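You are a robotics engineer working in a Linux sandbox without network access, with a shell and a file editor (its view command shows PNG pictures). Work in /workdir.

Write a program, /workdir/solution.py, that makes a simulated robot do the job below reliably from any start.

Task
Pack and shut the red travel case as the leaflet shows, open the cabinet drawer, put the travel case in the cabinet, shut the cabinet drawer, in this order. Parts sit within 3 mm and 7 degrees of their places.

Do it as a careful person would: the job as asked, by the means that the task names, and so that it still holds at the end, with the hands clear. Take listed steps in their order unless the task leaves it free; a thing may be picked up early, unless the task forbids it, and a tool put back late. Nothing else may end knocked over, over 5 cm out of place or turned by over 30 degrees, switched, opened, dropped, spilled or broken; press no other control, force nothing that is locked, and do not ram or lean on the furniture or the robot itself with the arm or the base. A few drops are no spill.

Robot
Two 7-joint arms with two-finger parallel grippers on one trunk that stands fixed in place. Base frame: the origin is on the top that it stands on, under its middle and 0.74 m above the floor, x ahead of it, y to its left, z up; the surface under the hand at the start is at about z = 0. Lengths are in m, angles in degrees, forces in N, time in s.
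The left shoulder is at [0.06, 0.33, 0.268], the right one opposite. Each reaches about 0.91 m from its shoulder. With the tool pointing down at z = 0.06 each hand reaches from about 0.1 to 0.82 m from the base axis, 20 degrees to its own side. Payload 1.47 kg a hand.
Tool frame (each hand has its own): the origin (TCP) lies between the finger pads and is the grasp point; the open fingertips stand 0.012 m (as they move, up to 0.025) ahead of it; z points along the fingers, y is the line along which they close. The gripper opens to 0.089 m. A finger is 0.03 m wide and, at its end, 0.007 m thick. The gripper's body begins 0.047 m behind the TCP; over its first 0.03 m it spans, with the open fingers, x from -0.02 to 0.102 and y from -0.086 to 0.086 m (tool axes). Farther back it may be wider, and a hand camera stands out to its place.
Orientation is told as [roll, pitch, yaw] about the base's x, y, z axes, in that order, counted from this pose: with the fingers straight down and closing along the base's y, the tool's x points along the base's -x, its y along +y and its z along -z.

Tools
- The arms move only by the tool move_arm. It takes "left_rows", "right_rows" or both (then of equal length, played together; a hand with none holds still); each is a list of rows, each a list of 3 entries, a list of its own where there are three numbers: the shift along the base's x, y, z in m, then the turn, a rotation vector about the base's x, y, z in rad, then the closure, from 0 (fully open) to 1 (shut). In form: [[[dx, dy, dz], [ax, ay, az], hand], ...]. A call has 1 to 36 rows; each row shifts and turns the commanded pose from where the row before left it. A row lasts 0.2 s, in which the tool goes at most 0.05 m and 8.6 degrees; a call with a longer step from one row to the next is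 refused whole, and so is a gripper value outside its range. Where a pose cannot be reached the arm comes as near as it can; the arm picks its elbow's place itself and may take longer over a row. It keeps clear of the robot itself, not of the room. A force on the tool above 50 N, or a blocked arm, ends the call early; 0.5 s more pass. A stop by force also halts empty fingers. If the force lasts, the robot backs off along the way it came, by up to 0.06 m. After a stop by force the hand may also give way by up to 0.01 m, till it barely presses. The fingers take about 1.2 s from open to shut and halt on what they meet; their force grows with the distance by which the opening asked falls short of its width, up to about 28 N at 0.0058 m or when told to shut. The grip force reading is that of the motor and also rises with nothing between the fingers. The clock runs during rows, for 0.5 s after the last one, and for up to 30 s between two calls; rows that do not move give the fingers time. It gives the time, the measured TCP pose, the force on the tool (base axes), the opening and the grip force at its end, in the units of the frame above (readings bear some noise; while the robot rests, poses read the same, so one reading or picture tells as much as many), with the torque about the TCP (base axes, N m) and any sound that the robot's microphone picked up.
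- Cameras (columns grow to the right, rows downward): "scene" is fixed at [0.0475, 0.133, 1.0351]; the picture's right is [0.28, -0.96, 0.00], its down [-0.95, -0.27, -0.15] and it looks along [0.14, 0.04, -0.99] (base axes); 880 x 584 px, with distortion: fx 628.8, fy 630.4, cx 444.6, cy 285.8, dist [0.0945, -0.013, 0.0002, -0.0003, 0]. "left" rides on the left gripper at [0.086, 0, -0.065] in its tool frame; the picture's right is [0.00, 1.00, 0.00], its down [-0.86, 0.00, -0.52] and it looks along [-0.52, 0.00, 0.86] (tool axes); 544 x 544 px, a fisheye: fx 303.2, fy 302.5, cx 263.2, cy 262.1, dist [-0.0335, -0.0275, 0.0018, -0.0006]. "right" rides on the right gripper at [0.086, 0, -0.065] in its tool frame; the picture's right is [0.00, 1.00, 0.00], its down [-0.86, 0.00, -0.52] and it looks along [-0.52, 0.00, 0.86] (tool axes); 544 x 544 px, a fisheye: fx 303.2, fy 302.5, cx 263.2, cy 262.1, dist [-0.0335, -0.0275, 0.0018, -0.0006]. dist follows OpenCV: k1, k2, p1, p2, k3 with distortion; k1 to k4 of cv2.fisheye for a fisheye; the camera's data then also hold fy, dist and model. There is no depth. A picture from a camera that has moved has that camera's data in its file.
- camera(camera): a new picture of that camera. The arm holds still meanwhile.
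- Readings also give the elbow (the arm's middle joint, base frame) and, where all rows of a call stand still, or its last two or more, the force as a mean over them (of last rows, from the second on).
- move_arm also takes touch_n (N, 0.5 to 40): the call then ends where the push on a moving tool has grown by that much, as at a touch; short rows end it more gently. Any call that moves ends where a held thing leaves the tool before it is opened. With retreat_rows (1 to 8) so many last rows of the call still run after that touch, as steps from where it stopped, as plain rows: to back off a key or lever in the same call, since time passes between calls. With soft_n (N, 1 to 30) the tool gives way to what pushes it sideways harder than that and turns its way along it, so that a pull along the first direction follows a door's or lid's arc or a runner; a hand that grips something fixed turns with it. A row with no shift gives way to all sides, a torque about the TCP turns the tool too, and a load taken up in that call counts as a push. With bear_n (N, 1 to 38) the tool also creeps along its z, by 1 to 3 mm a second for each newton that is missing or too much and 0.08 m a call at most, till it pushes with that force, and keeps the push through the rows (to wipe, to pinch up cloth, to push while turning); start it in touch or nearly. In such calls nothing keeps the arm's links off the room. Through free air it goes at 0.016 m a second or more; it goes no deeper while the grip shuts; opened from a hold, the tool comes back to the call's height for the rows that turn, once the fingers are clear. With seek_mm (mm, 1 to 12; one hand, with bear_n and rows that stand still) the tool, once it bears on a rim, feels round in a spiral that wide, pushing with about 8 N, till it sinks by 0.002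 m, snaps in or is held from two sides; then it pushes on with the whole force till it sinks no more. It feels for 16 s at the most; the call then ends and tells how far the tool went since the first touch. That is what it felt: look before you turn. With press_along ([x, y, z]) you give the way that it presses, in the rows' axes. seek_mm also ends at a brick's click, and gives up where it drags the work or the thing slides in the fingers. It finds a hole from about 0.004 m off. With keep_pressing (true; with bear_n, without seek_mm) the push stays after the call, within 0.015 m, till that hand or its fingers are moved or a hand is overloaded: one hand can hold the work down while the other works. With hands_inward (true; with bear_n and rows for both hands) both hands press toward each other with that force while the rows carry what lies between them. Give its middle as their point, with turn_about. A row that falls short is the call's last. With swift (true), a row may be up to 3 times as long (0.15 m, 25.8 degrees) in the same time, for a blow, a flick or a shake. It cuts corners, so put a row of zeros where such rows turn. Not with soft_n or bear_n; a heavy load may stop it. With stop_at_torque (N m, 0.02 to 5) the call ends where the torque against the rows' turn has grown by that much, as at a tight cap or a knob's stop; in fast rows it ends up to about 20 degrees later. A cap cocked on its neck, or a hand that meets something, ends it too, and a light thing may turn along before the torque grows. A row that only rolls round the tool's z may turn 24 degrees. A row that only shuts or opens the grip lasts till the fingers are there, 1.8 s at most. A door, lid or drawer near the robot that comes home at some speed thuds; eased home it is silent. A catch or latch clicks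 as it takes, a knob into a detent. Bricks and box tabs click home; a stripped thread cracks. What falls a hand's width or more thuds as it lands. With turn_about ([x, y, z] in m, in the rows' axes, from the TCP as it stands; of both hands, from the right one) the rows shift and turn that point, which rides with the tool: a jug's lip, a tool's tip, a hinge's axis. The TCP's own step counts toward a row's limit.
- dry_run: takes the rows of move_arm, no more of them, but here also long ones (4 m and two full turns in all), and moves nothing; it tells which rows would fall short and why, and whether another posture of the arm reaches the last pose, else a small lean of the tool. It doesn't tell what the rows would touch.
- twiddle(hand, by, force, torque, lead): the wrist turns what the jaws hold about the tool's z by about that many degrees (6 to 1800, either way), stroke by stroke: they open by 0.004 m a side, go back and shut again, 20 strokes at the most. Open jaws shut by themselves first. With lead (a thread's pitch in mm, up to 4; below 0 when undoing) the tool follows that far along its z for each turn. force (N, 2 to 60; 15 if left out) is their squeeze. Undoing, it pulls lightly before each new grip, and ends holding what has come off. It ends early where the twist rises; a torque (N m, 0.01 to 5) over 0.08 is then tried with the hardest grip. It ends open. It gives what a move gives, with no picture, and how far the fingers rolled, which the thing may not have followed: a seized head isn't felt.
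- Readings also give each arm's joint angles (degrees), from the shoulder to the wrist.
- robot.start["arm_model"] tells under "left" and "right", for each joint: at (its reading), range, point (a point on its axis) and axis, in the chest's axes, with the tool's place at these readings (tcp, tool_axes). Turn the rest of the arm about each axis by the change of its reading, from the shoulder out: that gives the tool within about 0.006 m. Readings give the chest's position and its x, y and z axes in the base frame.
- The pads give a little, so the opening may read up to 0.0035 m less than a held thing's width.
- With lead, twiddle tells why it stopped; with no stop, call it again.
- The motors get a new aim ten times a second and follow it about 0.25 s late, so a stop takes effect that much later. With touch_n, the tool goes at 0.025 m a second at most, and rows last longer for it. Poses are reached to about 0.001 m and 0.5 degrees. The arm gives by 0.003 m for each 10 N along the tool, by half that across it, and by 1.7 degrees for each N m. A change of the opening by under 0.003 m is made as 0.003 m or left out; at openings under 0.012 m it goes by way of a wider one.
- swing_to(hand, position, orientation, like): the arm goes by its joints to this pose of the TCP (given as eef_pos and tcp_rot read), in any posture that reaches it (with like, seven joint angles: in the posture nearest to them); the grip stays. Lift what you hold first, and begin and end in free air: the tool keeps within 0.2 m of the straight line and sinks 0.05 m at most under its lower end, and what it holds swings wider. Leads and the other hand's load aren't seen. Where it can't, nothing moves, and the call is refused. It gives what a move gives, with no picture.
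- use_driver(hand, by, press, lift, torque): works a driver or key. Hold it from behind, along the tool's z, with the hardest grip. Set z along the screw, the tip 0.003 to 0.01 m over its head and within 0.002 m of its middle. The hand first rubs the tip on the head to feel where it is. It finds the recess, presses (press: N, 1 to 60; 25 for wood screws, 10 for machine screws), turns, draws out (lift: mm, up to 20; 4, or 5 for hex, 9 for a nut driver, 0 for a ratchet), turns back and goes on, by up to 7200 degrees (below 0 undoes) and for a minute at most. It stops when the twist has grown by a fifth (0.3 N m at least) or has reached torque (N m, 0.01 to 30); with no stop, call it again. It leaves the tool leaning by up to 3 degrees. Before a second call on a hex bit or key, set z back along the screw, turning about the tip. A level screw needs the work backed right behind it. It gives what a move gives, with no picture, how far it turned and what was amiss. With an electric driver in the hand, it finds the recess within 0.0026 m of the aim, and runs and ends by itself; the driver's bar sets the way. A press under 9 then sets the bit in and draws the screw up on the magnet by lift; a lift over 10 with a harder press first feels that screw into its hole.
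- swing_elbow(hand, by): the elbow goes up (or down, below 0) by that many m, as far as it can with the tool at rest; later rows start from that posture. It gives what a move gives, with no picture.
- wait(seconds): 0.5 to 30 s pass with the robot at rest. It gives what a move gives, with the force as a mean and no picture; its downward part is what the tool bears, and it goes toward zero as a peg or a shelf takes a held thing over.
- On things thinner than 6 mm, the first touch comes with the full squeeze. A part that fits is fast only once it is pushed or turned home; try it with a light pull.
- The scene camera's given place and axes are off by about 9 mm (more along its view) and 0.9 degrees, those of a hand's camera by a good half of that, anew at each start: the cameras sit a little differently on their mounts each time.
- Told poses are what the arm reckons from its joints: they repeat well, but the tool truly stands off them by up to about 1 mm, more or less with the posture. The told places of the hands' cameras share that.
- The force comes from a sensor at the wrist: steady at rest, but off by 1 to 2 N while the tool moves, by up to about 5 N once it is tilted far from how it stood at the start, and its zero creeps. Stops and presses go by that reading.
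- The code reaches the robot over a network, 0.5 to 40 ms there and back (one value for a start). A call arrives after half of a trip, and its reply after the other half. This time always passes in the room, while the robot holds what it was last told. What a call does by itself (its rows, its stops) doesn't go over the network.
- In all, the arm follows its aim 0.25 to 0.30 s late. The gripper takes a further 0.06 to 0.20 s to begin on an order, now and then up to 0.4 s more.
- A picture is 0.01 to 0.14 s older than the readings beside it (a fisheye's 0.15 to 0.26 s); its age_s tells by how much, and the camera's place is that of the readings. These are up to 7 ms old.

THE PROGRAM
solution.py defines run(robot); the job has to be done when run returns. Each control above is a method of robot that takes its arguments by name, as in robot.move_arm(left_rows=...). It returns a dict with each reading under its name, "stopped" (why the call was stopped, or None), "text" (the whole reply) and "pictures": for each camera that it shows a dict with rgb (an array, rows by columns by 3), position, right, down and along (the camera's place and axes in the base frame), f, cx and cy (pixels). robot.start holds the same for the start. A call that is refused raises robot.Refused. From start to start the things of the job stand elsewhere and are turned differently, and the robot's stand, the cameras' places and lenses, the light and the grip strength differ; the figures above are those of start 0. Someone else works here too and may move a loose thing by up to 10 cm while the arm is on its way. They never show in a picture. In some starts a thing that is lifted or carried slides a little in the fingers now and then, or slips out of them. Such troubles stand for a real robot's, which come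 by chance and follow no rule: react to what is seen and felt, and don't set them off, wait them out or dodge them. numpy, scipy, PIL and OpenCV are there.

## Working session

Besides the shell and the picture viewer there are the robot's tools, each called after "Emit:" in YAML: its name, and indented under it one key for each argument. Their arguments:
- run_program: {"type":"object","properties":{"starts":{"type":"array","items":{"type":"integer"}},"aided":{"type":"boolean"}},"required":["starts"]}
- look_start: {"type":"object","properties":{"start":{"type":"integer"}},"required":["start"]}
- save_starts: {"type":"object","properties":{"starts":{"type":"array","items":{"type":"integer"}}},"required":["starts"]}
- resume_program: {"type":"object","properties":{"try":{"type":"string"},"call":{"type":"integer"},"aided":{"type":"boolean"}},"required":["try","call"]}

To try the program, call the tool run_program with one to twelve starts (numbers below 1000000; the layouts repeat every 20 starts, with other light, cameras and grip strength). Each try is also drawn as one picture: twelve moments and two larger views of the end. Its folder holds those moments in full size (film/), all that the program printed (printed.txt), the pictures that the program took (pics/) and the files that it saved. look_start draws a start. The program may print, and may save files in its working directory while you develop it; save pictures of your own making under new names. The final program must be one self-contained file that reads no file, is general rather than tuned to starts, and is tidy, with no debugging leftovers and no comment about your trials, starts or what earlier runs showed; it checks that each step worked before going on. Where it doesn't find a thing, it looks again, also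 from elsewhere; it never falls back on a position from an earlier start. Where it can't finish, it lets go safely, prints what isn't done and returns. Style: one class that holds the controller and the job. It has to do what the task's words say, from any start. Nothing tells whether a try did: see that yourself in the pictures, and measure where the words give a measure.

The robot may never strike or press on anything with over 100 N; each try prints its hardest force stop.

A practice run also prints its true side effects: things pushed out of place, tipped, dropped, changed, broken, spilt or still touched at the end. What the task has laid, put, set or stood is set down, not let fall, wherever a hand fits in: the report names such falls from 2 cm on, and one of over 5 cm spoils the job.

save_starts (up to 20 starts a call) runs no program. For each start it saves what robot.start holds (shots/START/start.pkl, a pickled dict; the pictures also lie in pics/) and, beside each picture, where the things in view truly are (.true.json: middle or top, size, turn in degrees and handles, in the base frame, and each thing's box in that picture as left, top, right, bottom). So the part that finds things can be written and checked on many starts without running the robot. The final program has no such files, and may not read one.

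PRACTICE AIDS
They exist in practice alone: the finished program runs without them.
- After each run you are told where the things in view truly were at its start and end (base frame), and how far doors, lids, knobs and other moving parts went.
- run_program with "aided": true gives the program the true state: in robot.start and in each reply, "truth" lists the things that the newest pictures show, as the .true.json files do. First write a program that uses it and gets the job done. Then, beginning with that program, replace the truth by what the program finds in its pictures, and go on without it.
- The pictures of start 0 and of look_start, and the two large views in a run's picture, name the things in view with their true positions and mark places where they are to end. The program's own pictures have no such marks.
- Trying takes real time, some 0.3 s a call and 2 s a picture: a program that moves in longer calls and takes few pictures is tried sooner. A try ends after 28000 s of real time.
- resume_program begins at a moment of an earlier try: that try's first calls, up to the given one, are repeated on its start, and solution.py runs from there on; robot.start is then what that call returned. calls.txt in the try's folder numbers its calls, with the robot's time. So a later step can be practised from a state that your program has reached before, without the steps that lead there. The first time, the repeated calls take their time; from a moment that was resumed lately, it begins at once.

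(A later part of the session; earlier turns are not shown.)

```bash
cd /workdir; ls; ls dev; wc -l dev/*.py
```

```text
dev
pics
runs
shots
solution.py
start0
v
a_head.py
b_geo.py
base.py
c_vis.py
col.py
d_plan.py
e1.py
e10.py
e11.py
e12.py
e13.py
e14.py
e15.py
e16.py
e2.py
e3.py
e4.py
e5.py
e6.py
e7.py
e8.py
e9.py
e_job.py
extra.py
fit1.py
fk.py
inh.py
lay.py
lg.sh
lies.py
main.py
mk.sh
pk.sh
plan0.py
plan1.py
rs.py
sh.py
shim.py
stray.py
sub.py
t1.py
t2.py
t3.py
t4.py
t5.py
t6.py
t7.py
t8.py
t9.py
two.py
vis.py
x_drop.py
x_pics.py
   124 dev/a_head.py
   158 dev/b_geo.py
    49 dev/base.py
   159 dev/c_vis.py
    30 dev/col.py
   129 dev/d_plan.py
    25 dev/e1.py
    25 dev/e10.py
    27 dev/e11.py
    33 dev/e12.py
    28 dev/e13.py
    23 dev/e14.py
    24 dev/e15.py
    12 dev/e16.py
    35 dev/e2.py
    23 dev/e3.py
    15 dev/e4.py
    23 dev/e5.py
    16 dev/e6.py
    22 dev/e7.py
    26 dev/e8.py
    20 dev/e9.py
   788 dev/e_job.py
    25 dev/extra.py
    67 dev/fit1.py
    16 dev/fk.py
    12 dev/inh.py
    33 dev/lay.py
    24 dev/lies.py
  1358 dev/main.py
    59 dev/plan0.py
    18 dev/plan1.py
     6 dev/rs.py
    18 dev/sh.py
   110 dev/shim.py
    80 dev/stray.py
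     6 dev/sub.py
    18 dev/t1.py
    16 dev/t2.py
     6 dev/t3.py
     7 dev/t4.py
    10 dev/t5.py
    16 dev/t6.py
    22 dev/t7.py
    21 dev/t8.py
     8 dev/t9.py
    10 dev/two.py
    43 dev/vis.py
    11 dev/x_drop.py
     9 dev/x_pics.py
  3843 total
```

```bash
cd /workdir; cat dev/a_head.py dev/b_geo.py
```

```text
"""Pack the manicure set, shut its travel case and put the case away in the cabinet drawer.

Lengths are in mm and angles in degrees. A place is (x, y, yaw) on the table. A pose is
(x, y, z, yaw, pitch, roll) of a TCP: with all angles zero the fingers point down and the hand's
camera is on the side of the robot; a positive pitch raises the camera.
"""
from collections import namedtuple
from contextlib import contextmanager, suppress
from functools import partial
from itertools import product

import cv2
import numpy as np
from scipy.ndimage import gaussian_filter1d, map_coordinates
from scipy.optimize import least_squares
from scipy.spatial.transform import Rotation

Setback = RuntimeError

# ---------------------------------------------------------------------------------- the robot

SHOULDER = {'left': np.array([60., 330, 268]), 'right': np.array([60., -330, 268])}
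OTHER = {'left': 'right', 'right': 'left'}
SIDE = {'left': 1, 'right': -1}
PARK = {'left': np.array([245., 680, 210, -118, 0, 0]), 'right': np.array([210., -610, 300, 118, 0, 0])}
LOOKOUTS = [('right', 300, -170), ('left', 300, 250), ('right', 330, -400), ('left', 330, 470),
            ('right', 240, -60), ('left', 240, 100)]
COLUMNS = [(60, 330, 62), (60, -330, 62), (10, 0, 55)]  # x, y, radius
HAND_BALLS = np.array([[0, 0, 8, 17], [0, 42, -66, 30], [0, -42, -66, 30], [50, 0, -62, 24], [86, 0, -65, 21],
                       [0, 0, -120, 42], [0, 0, -180, 46], [0, 0, -247, 50]], float)  # x, y, z, radius
CAMERA = np.array([86., 0, -65])
SIGHT = np.array([-.309, 0, .951])  # the line of sight through the picture's free part
FULL_GAP = 88.8
FINGER = 7.  # thickness at the tip
MEETING = np.array([300., 0, 170])  # where the hands pass a tool to each other
PINCH = 19.5  # how far ahead of the TCP they take it then

# --------------------------------------------------------------------------------- the things

# The case's frame lies on the middle of its hinge, with y toward the lid. As the leaflet shows,
# each tool ends centred under the loop of its lane with its tip toward -x, the lid's tools first.
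LOOP_X, LOOP_MOUTH = -22., -16.5
LID_FLOOR, BASE_FLOOR, RIM, HINGE, SHUT_HEIGHT = 6.7, 5., 13.4, 13.7, 27.5
HALF = 29.  # from the hinge to the middle of the shut case
RAIL_TOP = 18.
DRAWER_TRAVEL, DRAWER_FLOOR = 135., 23.5
BODY_PITCHES = (0, 12, 25)  # of a grip across the shut case

# lane: y in the case; berth: y on the rest; profile: (x, half width) from the tip to the rear;
# grip and heel: x and height at which the fingertips hold and push the tool; feed: depth in the
# loop, first and last pitch and skew with which it is laid, so that the fingers clear the walls.
Tool = namedtuple('Tool', 'name lane floor berth length width height profile grip heel feed')
TOOLS = [
    Tool('cuticle pusher', 45.3, LID_FLOOR, -48, 80, 6, 4,
         [(-39.5, 1.2), (-34.5, 2.7), (-22.5, 1.2), (-16.5, 3), (24.5, 3), (27.5, 1.2), (34.5, 2), (40.5, .3)],
         (30, -.8), (24, 1.3), (19, -7, -2, -4.5)),
    Tool('ear pick', 28.8, LID_FLOOR, 48, 74, 5, 4,
         [(-37, .8), (-32, 2), (-29, .9), (-15, .9), (-9, 2.5), (36, 2.5), (37, 1.5)],
         (37.5, -1.8), (37, .5), (21, -7, -2.5, 0)),
    Tool('nail file', 12.3, LID_FLOOR, -16, 80, 9, 4,
         [(-40, .3), (-32, 3), (-25, 4), (-10, 4.4), (35, 4.6), (40, 2)],
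         (41, -1), (39.5, .5), (20, -7.5, -2.5, 5)),
    Tool('fingernail clipper', -12.3, BASE_FLOOR, -80, 52, 10, 7,
         [(-26, 1.5), (-20, 3.2), (-10, 4.6), (0, 5), (26, 5)],
         (30, 2.7), (26, .8), (5, -10, -10, 0)),
    Tool('toenail clipper', -45.3, BASE_FLOOR, 16, 62, 12, 7,
         [(-31, 2), (-23, 4), (-12, 5.5), (0, 6), (31, 6)],
         (35, 2.7), (31, .8), (5, -8, -8, 0)),
    Tool('tweezers', -28.8, BASE_FLOOR, 80, 78, 8, 5,
         [(-38, 1.8), (-29, 3.3), (-19, 4.1), (16, 4.1), (40, 1.3)],
         (22, -.6), (39, .5), (14, -6, -2, 0)),
]

# Boxes for keeping clear of things: half length along x, lowest y, highest y, top.
SOLIDS = {'case': [(70, -57, 57, 15)], 'shut case': [(70, -29, 29, 28)], 'rest': [(40, -100, 100, 25)],
          'cabinet': [(129, -94, 94, 92)], 'drawer': [(121, -89, 60, 77), (11, -118, -89, 55)]}


def rectangle(x0, x1, y0, y1):
    return np.array([[x0, y0], [x1, y0], [x1, y1], [x0, y1]], float)


def outline(corners, low, high, facing=1):
    """Stations (x, y, normal x, normal y, low z, high z) on the sides of a polygon."""
    stations = []
    for a, b in zip(corners, np.roll(corners, -1, 0)):
        length = np.linalg.norm(b - a)
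        x, y = (b - a) / length
        stations += [[*(a + s * np.array([x, y])), facing * y, -facing * x, low, high]
                     for s in np.linspace(9, length - 9, 20 if length > 100 else 12)]
    return np.array(stations)


def leaflet_strip(up, columns, half, weight):
    """A level strip of the leaflet's leaning face, that far up from its lower edge."""
    y = .47 * up - 96.5
    return Layer('pink', .88 * up, [rectangle(x - half, x + half, y - 5, y + 5) for x in columns], weight, 0)


# How things look from above: the cell of the finest search and layers of colour. A layer with a
# rim also asks that its colour ends at its polygons.
Layer = namedtuple('Layer', 'colour height polygons weight rim')
HALVES = [rectangle(-67.4, 67.4, 3.15, 54.2), rectangle(-67.4, 67.4, -54.2, -3.15)]
CABINET_TOP = rectangle(-126, 126, -91.5, 91.5)
PATTERNS = {
    'case': (1, [Layer('red', 11, HALVES, 1, 10), Layer('black', 10, [rectangle(-27, -17, -52, 52)], .3, 0)]),
    'shut case': (1, [Layer('red', 22, [rectangle(-69, 69, -27.5, 27.5)], 1, 10)]),
    'rest': (1, [Layer('brown', 6, [rectangle(-40, 40, -100, 100)], 1, 10),
                 Layer('blue', 22, [rectangle(-36, 36, 77, 83)], .3, 0)]),
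    'cabinet': (2, [Layer('orange', 92, [CABINET_TOP], 1, 25)]),
    'drawer': (.5, [Layer('warm', 73, [rectangle(-110, 110, 0, 6)], 1, 0),
                    Layer('warm', 73, [rectangle(-110, 110, -6, 0)], -1, 0)]),
    'knob': (.5, [Layer('brass', 44, [rectangle(-11, 11, -6, 6)], 1, 4)]),
    'leaflet': (2, [leaflet_strip(up, (-133, 0, 133), 45, .25) for up in (48, 95, 172, 205)]
                + [leaflet_strip(up, (0,), 200, -.3) for up in (8, 137)]
                + [leaflet_strip(up, (-200, -67, 67, 200), 8, -.3) for up in (72, 190)]),
}
PATTERNS.update({tool.name: (.4, [Layer('light', .7 * tool.height, [
    np.array(tool.profile + [(x, -y) for x, y in tool.profile[::-1]], float)], 1, 2)]) for tool in TOOLS})

# Sharp edges for exact fits: the colour that ends at them, and their stations.
EDGES = {'case': ('green', np.vstack([outline(half, 11.7, RIM, -1) for half in HALVES])),
         'cabinet': ('orange', np.array([s for s in outline(CABINET_TOP, 86, 92) if s[1] < 30]))}


# ----------------------------------------------------------------------------------- geometry

def at(place, x=0., y=0., z=0., yaw=0., pitch=0., roll=0.):
    """Poses given in the frame of a place, in the base frame. All arguments broadcast."""
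    place = np.asarray(place, float)
    cos, sin = np.cos(np.radians(place[..., 2])), np.sin(np.radians(place[..., 2]))
    return np.stack(np.broadcast_arrays(place[..., 0] + cos * x - sin * y, place[..., 1] + sin * x + cos * y,
                                        z, place[..., 2] + yaw, pitch, roll), -1)


def shifted(place, x=0., y=0., yaw=0.):
    return at(place, x, y, 0., yaw)[..., [0, 1, 3]]


def local(place, points):
    """x and y of points in the frame of a place."""
    cos, sin = np.cos(np.radians(place[..., 2])), np.sin(np.radians(place[..., 2]))
    x, y = points[..., 0] - place[..., 0], points[..., 1] - place[..., 1]
    return cos * x + sin * y, cos * y - sin * x


def axes(pose):
    turn = Rotation.from_euler('ZYX', pose[..., 3:].reshape(-1, 3), degrees=True)
    return (turn.as_matrix() * [-1, 1, -1]).reshape(pose.shape[:-1] + (3, 3))


def by(pose, point):
    """The pose that brings this point of the tool frame to where `pose` has the TCP."""
    return np.concatenate([pose[..., :3] - axes(pose) @ np.asarray(point, float), pose[..., 3:]], -1)


def raised(pose, height):
    return pose + np.multiply.outer(height, [0, 0, 1, 0, 0, 0])


def wrap(angle):
    return (angle + 180) % 360 - 180


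def ramp(value, zero, one):
    return np.clip((value - zero) / (one - zero), 0, 1)


def dot(a, b):
    return (a * b).sum(-1)


def unit(vector):
    return vector / (np.linalg.norm(vector, axis=-1, keepdims=True) + 1e-9)


def grid(*values):
    """All combinations of the values, one array for each argument."""
    return np.array(list(product(*values)), float).T


def fingertip(gap):
    """How far the fingertips stand ahead of the TCP."""
    return 25.2 - (gap - 18) ** 2 / 390


def footprint(name, place):
    """Points on the table around a thing."""
    half, y0, y1, _ = SOLIDS[name][0]
    x, y = grid(np.linspace(-half, half, 4), np.linspace(y0, y1, 4))
    return at(np.asarray(place)[..., None, :], x, y)[..., :3]


def distance(points, name, place):
    """From points to a thing; below zero inside it."""
    x, y = local(place, points)
    z = points[..., 2] + 0 * x
    if name == 'leaflet':
        return np.max([abs(x) - 210, z - 265, .47 * z - .88 * (y + 97)], 0)
    sides = np.array([[abs(x) - half, np.maximum(y0 - y, y - y1), z - top] for half, y0, y1, top in SOLIDS[name]])
    return (np.linalg.norm(np.maximum(sides, 0), axis=1) + np.minimum(sides.max(1), 0)).min(0)


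def clearance(points, things, columns=COLUMNS):
    """From points to the nearest of these things and the robot's columns."""
    shoulder = 15 * ramp(points[..., 2], 110, 150)
    return np.min([np.hypot(points[..., 0] - x, points[..., 1] - y) - radius - shoulder for x, y, radius in columns]
                  + [distance(points, name, place) for name, place in things.items()], 0)


def hand_balls(pose, load=()):
    """Centres and radii of balls that cover a hand and the points that it holds (tool frame)."""
    balls = np.array([*HAND_BALLS, *([*point, 0] for point in load)])
    return pose[..., None, :3] + np.einsum('...ij,kj->...ki', axes(pose), balls[:, :3]), balls[:, 3]


def hand_clearance(pose, things, load=(), columns=()):
    """From a hand to the nearest thing or column."""
    centres, radii = hand_balls(pose, load)
    return (clearance(centres, things, columns) - radii).min(-1)


def hands_apart(poses, other):
    (centres, radii), (others, _) = hand_balls(poses), hand_balls(other)
    return (np.linalg.norm(centres[..., None, :] - others, axis=-1) - radii[:, None] - radii).min((-1, -2))


def posture(hand, pose):
    """With the elbow up: the wrist from the shoulder, the wrist's bend, and the last joint's angle."""
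    frame = axes(pose)
    ahead = frame[..., 2]
    flange = pose[..., :3] - 246.7 * ahead - SHOULDER[hand]
    forearm = flange * [1, 1, 0]
    for _ in range(5):
        outward = unit(forearm - dot(forearm, ahead)[..., None] * ahead)
        wrist = flange - 76 * outward
        span = np.linalg.norm(wrist, axis=-1, keepdims=True)
        rise = np.arcsin(unit(wrist)[..., 2:]) + np.arccos(np.clip((span ** 2 - 34786) / (595.4 * span), -1, 1))
        elbow = 297.7 * (np.cos(rise) * unit(wrist * [1, 1, 0]) + np.sin(rise) * [0, 0, 1])
        forearm = unit(wrist - elbow) - [0, 0, .2]
    bend = np.arccos(np.clip(dot(unit(forearm), ahead), -1, 1))
    twist = np.arctan2(-dot(outward, frame[..., 1]), dot(outward, frame[..., 0]))
    return wrist, np.degrees(bend), np.degrees(twist)


def room(hand, pose, things, load=()):
    """The least margin of a pose to the arm's limits, to the rest of the robot and to things."""
    wrist, bend, twist = posture(hand, pose)
    span = np.linalg.norm(wrist, axis=-1)
    columns = COLUMNS + [(*SHOULDER[OTHER[hand]][:2], 77)]
    return np.min([span - 140, 635 - span, 2 * (bend - 10), 2 * (165 - bend), 2 * (172 - abs(twist)),
                   hand_clearance(pose, things, load, columns),
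                   clearance(wrist + SHOULDER[hand], things, columns) - 52], 0)


def bearing(hand, points):
    return np.degrees(np.arctan2(points[..., 1] - SHOULDER[hand][1], points[..., 0] - SHOULDER[hand][0]))


def winding(hand, pose):
    """A pose's angles with the yaw told from the shoulder, on the branch that the last joint takes."""
    twist = posture(hand, pose)[2]
    return np.r_[twist + wrap(bearing(hand, pose) - pose[3] - 180 - twist), pose[4:]]


def routes(hand, start, goal):
    """Ways that rise from one pose, go level and sink to another, with their costs: dearer if they
    go higher or lower than the higher end, are bowed, or turn first or last instead of on the way."""
    first, last = winding(hand, start), winding(hand, goal)
    way = goal[:2] - start[:2]
    steps = np.linspace(0, 1, int(max(np.linalg.norm(way) / 40, abs(last - first).max() / 7.5)) + 2)[:, None]
    timings = [(steps, steps, 0), (np.vstack([0 * steps, steps]), np.vstack([steps, 1 + 0 * steps]), 2),
               (np.vstack([steps, 1 + 0 * steps]), np.vstack([0 * steps, steps]), 2)]
    low, high = sorted((start[2], goal[2]))
    heights = np.r_[high + np.array([0, 15, 35, 70, 120, 190, 270]), np.arange(low, high - 30, 50)]
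    for height, bow, (gone, turned, cost) in product(heights, (0, 100, -100), timings):
        points = start[:2] + gone * way + bow * np.sin(np.pi * gone) * unit(way[::-1] * [-1, 1])
        angles = first + turned * (last - first)
        angles[:, 0] = bearing(hand, points) - angles[:, 0] - 180
        up, down = (raised(end, np.arange(45, height - end[2], 45)) for end in (start, goal))
        yield (np.vstack([up, np.c_[points, np.full(len(points), height), angles], down[::-1]]),
               cost + abs(height - high) / 40 + abs(bow) / 30)
```

```bash
cd /workdir; cat dev/c_vis.py dev/d_plan.py
```

```text
# ------------------------------------------------------------------------------------- vision

def colours(rgb):
    """How much each pixel has of the colours of the things, balanced on the grey table."""
    image = cv2.GaussianBlur(rgb.astype(np.float32), (0, 0), .7) + 1
    darkest, brightest = image.min(2), image.max(2)
    grey = (darkest > .62 * brightest) & (darkest > 60)
    red, green, blue = np.moveaxis(image / (np.median(image[grey], 0) if grey.any() else 150), 2, 0)
    warm, yellow = np.log(red / green), np.log(green / blue)
    brass = ramp(yellow, .6, .9) * ramp(warm, .55, .4)
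    return {'green': green,
            'warm': ramp(warm, .1, .25),
            'red': ramp(warm, .3, .6) * ramp(yellow, .35, .15),
            'pink': ramp(warm, .08, .3) * ramp(yellow, .35, .15),
            'orange': ramp(warm, .3, .55) * ramp(yellow, .12, .35),
            'brass': brass,
            'brown': ramp(warm + yellow, 0, .1) * ramp(warm, .6, .45) * ramp(green, .65, .5),
            'blue': ramp(yellow, -.15, -.35),
            'black': ramp(warm, .6, .3) * ramp(green, .55, .4),
            'light': np.maximum(ramp(np.maximum(green, blue), .3, .55), brass)}


def make_view(picture, pose, gap, mount):
    """A hand's picture with its colours and the part of it that the gripper leaves free."""
    frame = Rotation.from_matrix([picture['right'], picture['down'], picture['along']]).as_matrix()
    view = {**picture, **colours(picture['rgb']), 'origin': 1000 * np.array(picture['position']),
            'frame': frame, 'mount': mount}
    rows, columns = np.indices(picture['rgb'].shape[:2])
    view['seen'] = np.float32((np.hypot(columns - picture['cx'], rows - picture['cy']) < 295) & (rows < 440))
    tip, inner = fingertip(gap) + 3, gap / 2 - 2
    section = [(inner, tip), (inner + 13, tip), (inner + 22, tip - 35), (85, -47), (inner, -47)]
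    for side in (1, -1):
        view['seen'] *= 1 - covered(view, pose[:3] + [[x, side * y, z] for x in (-17, 17) for y, z in section] @ axes(pose).T)
    return view


def covered(view, corners):
    """The pixels that a body with these corners covers."""
    return cv2.fillConvexPoly(0 * view['seen'], cv2.convexHull(np.int32(project(view, corners))), 1)


def masked(view, keep):
    return {**view, 'seen': view['seen'] * keep}


def on_red(view):
    """A view in which whatever is not the case's lining counts as a tool's colour."""
    return {**view, 'light': 1 - view['red']}


def project(view, points):
    """Fisheye pixels of points; the view's mount corrects the camera's told place and axes."""
    turn = Rotation.from_rotvec(np.radians(view['mount'][3:])).as_matrix()
    x, y, z = np.moveaxis(((points - view['origin']) @ view['frame'].T - view['mount'][:3]) @ turn, -1, 0)
    radius = np.hypot(x, y) + 1e-9
    angle = np.minimum(np.arctan2(radius, z), 1.3)
    scale = angle * np.polyval([*view['dist'][::-1], 1], angle ** 2) / radius
    return np.stack([view['f'] * x * scale + view['cx'], view['fy'] * y * scale + view['cy']], -1)


def top_view(views, colour, points):
    """The mean colour at a grid of points, and which of them any view shows."""
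    total = count = 0
    for view in views:
        pixels = project(view, points).astype(np.float32)
        seen = cv2.remap(view['seen'], pixels, None, cv2.INTER_LINEAR)
        total = total + seen * cv2.remap(view[colour].astype(np.float32), pixels, None, cv2.INTER_LINEAR)
        count = count + seen
    return total / np.maximum(count, 1), np.minimum(count, 1)


def stencils(polygons, rim, cell, radius):
    """Weights over the inside of polygons and over a rim round them."""
    inside = np.zeros((8 * radius + 4,) * 2, np.uint8)
    cv2.fillPoly(inside, [np.int32(np.round(16 * (4 * (p / cell + radius) + 1.5))) for p in polygons], 1, shift=4)
    near = cv2.distanceTransform(1 - inside, cv2.DIST_L2, 5) <= 4 * rim / cell
    masks = [cv2.resize(np.float32(mask), None, fx=.25, fy=.25, interpolation=cv2.INTER_AREA)
             for mask in (inside, near & (inside == 0))]
    return [mask / max(mask.sum(), 1) for mask in masks]


def search(views, layers, centre, reach, yaws, cell, base):
    """The place on a grid round a centre at which the layers of a pattern fit best, and its score."""
    radius = int(max(np.linalg.norm(np.vstack(layer.polygons), axis=1).max() + layer.rim
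                     for layer in layers) / cell) + 2
    far_x, far_y = np.broadcast_to(np.int32(np.divide(reach, cell)), 2)
    y, x = cell * np.mgrid[-far_y - radius:far_y + radius + 1, -far_x - radius:far_x + radius + 1]
    parts = []
    for colour, height, polygons, weight, rim in layers:
        image, seen = top_view(views, colour, at(centre, x, y, base + height)[..., :3])
        if colour == 'light':  # a light tool can't be told from the bare table behind it
            telling = 1 - cv2.morphologyEx(image, cv2.MORPH_OPEN, np.ones((int(8 / cell) * 2 + 1,) * 2))
            image, seen = image * telling, seen * telling
        inside, around = stencils(polygons, rim, cell, radius)
        parts += [(2 * image - seen, weight * inside), (image, -weight * around)] if rim else [(image, weight * inside)]
    scores = []
    for yaw in yaws:
        turn = cv2.getRotationMatrix2D((radius, radius), -float(yaw), 1)
        scores.append(sum(cv2.matchTemplate(image, cv2.warpAffine(weights, turn, weights.shape), cv2.TM_CCORR)
                          for image, weights in parts))
    k, row, column = np.unravel_index(np.argmax(scores), np.shape(scores))
    return shifted(centre, cell * (column - far_x), cell * (row - far_y), yaws[k]), scores[k][row, column]


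def match(views, name, centre, reach, spread, base=0.):
    """Where a thing is within a reach and a spread of yaw from a place, and how well it fits (up to 1)."""
    cell, layers = PATTERNS[name]
    place, _ = search(views, layers, centre, reach, np.arange(-spread, spread + 1, 5), 4 * cell, base)
    return search(views, layers, place, 6 * cell, np.arange(-5, 5.1, .5) if spread else [0], cell, base)


def silhouette(view, stations, place):
    """Pixels and pixel normals of a thing's outline as the camera sees it."""
    x, y, nx, ny, low, high = stations.T
    foot, top, along, outside = project(view, np.array([
        at(place, x, y, low), at(place, x, y, high), at(place, x - ny, y + nx, high),
        at(place, x + nx, y + ny, high)])[..., :3])
    normals = unit((along - top)[:, ::-1] * [-1, 1])
    normals *= np.sign(dot(outside - top, normals))[:, None]
    return np.where((dot(foot - top, normals) > 0)[:, None], foot, top), normals


def trace(view, name, place, span):
    """The edges that a view shows within a span of pixels from a thing's outline."""
    colour, stations = EDGES[name]
    pixels, normals = silhouette(view, stations, place)
    offsets = np.arange(-span, span + .1, .25)
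    lines = (pixels[:, None] + offsets[:, None] * normals[:, None]).T[::-1]
    fall = -4 * gaussian_filter1d(map_coordinates(view[colour], lines, order=1), 2, axis=0, order=1)
    best = fall.argmax(0)
    clear = (map_coordinates(view['seen'], lines, order=1).min(0) > .9) & (fall.max(0) > .05)
    clear &= (best > 0) & (best < len(offsets) - 1)
    return stations[clear], (pixels + offsets[best, None] * normals)[clear], normals[clear]


def solve(views, traces, place, mount, freedom, scale):
    """The place and, as far as it is free, the camera's mount that fit traced edges; and the misfit."""
    def misfits(values):
        trial = mount + freedom * values[3:] * [5, 5, 5, .5, .5, .5]
        return np.concatenate([dot(silhouette({**view, 'mount': trial}, stations, place + values[:3])[0] - marks,
                                   normals) for view, (stations, marks, normals) in zip(views, traces)]
                              + [values * np.r_[.01, .01, .01, np.full(6, .3)]])

    result = least_squares(misfits, np.zeros(9), loss='cauchy', f_scale=scale, max_nfev=10 * len(views))
    return (place + result.x[:3], mount + freedom * result.x[3:] * [5, 5, 5, .5, .5, .5],
            np.median(abs(result.fun)))


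def fit(view, name, place, freedom=0):
    """Refine a place on a thing's edges. Gives it with the traced edges, or None if they don't fit."""
    mount = view['mount']
    for span in (12, 6, 3, 2):
        edges = trace({**view, 'mount': mount}, name, place, span)
        if len(edges[0]) < 20:
            return None
        place, mount, misfit = solve([view], [edges], place, mount, freedom, max(.5, span / 5))
    return (place, edges) if misfit < .8 else None


# ----------------------------------------------------------------- where the hands have to go

def sighting(point, span, yaw, pitch):
    """Poses from which the camera sees a point at that distance."""
    return by(at([*point[:2], 0], 0, 0, point[2], yaw, pitch), CAMERA + span * SIGHT)


def hinge_grip(case, x, flip):
    return at(case, x, 0, 34, flip)


def rest_grip(rest, end, flip):
    """Across the ends of the rails."""
    return at(rest, 0, 103 * end, 32, 90 + flip)


def withdrawal(pose, way):
    """From a grip back along the fingers, then up."""
    back = by(pose, [0, 0, way])
    return [back, raised(back, 35)]


def passing(hand, x, yaw, lean, depth=PINCH):
    """A hand at a tool that lies along x at the meeting place, leaning to its own side."""
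    return by(np.r_[MEETING + [x, 0, 0], yaw, 0, lean * SIDE[hand] * (1 if yaw else -1)], [0, 0, depth])


def holder(case, x, z):
    """With the fingertips over the case's front end, leaning away from it."""
    return by(at(case, x, 0, z, 0, -25), [0, 0, fingertip(58)])


def lid_grip(case, lifted, side):
    """With a corner of the fingertips on the lid's end wall, when the lid is lifted by that angle."""
    cos, sin = np.cos(np.radians(lifted)), np.sin(np.radians(lifted))
    pitch = side * (46 + 8 * side - lifted)
    return by(at(case, 68.7, 36 * cos + 5.2 * sin, HINGE + 36 * sin - 5.2 * cos, 90 * side, pitch),
              [-15 * side, 0, 25.2])


def lid_arcs(case, step):
    """For either way round of the hand: a pose over the lid, the grips that raise it, and two that leave it."""
    arcs = [[lid_grip(case, lifted, side) for lifted in range(0, 103, step)] for side in (1, -1)]
    return np.array([[raised(grips[0], 40), *grips, *withdrawal(grips[-1], 18)] for grips in arcs])


def astride(case, ajar, flip):
    """The pose and gap with a finger on either side of the edge of a lid that is ajar by that angle."""
    cos, sin = np.cos(np.radians(ajar)), np.sin(np.radians(ajar))
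    gap = (10 * cos + HINGE) / sin + 4
    return at(case, 35, gap / 2 - 57 * cos - 1, HINGE + 57 * sin - 10 + fingertip(gap), flip), gap


def body_grip(shut, base, flip, pitch):
    """Across the shut case, down over the walls of its lower half."""
    return by(at(shut, 0, 0, base + 8.5, flip, pitch), [0, 0, fingertip(56)])


def drawer_grips():
    """Grips in the drawer's frame, as (pose, gap before, width, least opening of the drawer)."""
    knob = [(by(at([0, 0, 0], 0, -118, 44, 90 * side, -side * lean, roll), [0, 0, 12]), 45, 22, 0)
            for side, lean, roll in product((1, -1), (10, 25), (0, 20, -20, 35, -35))]
    panel = [(by(at([0, 0, 0], x, -83.5, 64, flip, pitch), [0, 0, 25]), 30, 12, 50)
             for x, flip, pitch in product((0, 70, -70), (0, 180), (0, 25))]
    return knob + panel


def packing_room(case, things):
    """The least margin of both hands' work at the open case."""
    work = [('left', holder(case, -72, 13)), ('right', at(case, 41, 0, 75))]
    work += [('right', at(case, x, y, 32, yaw)) for y in (-40, 40) for x, yaw in ((45, 0), (55, -90), (12, -90))]
    return np.min([room(hand, pose, things) for hand, pose in work]
                  + [clearance(footprint('case', case), things).min(-1)], 0)


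def lid_room(hand, case, things):
    """The margin of a hand that raises and lowers the lid."""
    raising = room(hand, lid_arcs(case, 17), things).min(1)
    lowering = [room(hand, astride(case, 30, flip)[0], things) for flip in (0, 180)]
    return np.minimum(np.max(raising, 0), np.max(lowering, 0))


def drawer_strokes(cabinet, out, goal, things):
    """Ways to slide the drawer toward a goal as (hand, poses, gap, width, how far out at the end),
    first those that get farthest and have most room."""
    stops, strokes = np.linspace(out, goal, 12), []
    for hand, (grip, gap, width, least) in product(SIDE, drawer_grips()):
        poses = at(shifted(cabinet, 0, -stops), *grip)
        margins = np.minimum.accumulate(np.min([room(hand, poses, things), room(hand, withdrawal(poses, 45)[1], things),
                                                np.where(stops < least, -1, 30)], 0))
        most = (margins > 0).sum()
        for count in range(most, 1, -3):
            worth = count + margins[count - 1] / 20 - abs(grip[5]) / 100
            strokes.append((-worth, (hand, poses[:count], gap, width, stops[count - 1])))
    return [stroke for _, stroke in sorted(strokes, key=lambda entry: entry[0])]


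def drawer_limit(cabinet):
    """How far the drawer could come out before it meets the foot of a column of the robot."""
    stops = np.arange(2 * DRAWER_TRAVEL)
    free = np.min([distance(np.array([x, y, 0]), 'drawer', shifted(cabinet, 0, -stops)) - radius
                   for x, y, radius in COLUMNS], 0)
    return np.cumprod(free > 16).sum()


def berth_in_drawer(cabinet, out):
    """The place for the shut case at which a hand fits between the drawer's front and the cabinet."""
    return shifted(cabinet, 0, -163 + (DRAWER_TRAVEL - out) / 2)


def body_room(hand, shut, base, things):
    """The margin of the best grip across the shut case."""
    return np.max([room(hand, body_grip(shut, base, flip, pitch), things)
                   for flip, pitch in product((0, 180), BODY_PITCHES)], 0)


def picking_room(rest, things):
    return np.min([room('right', at(rest, 35, y, z), things) for y in (-80, 0, 80) for z in (43, 90)], 0)


def sweep(start, goal):
    """Places along a straight slide, in the last but one axis."""
    return start + np.linspace(0, 1, 7)[:, None] * (goal - start)[..., None, :]


def spots(yaws):
    return grid(range(150, 451, 20), range(-260, 261, 20), yaws).T
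```

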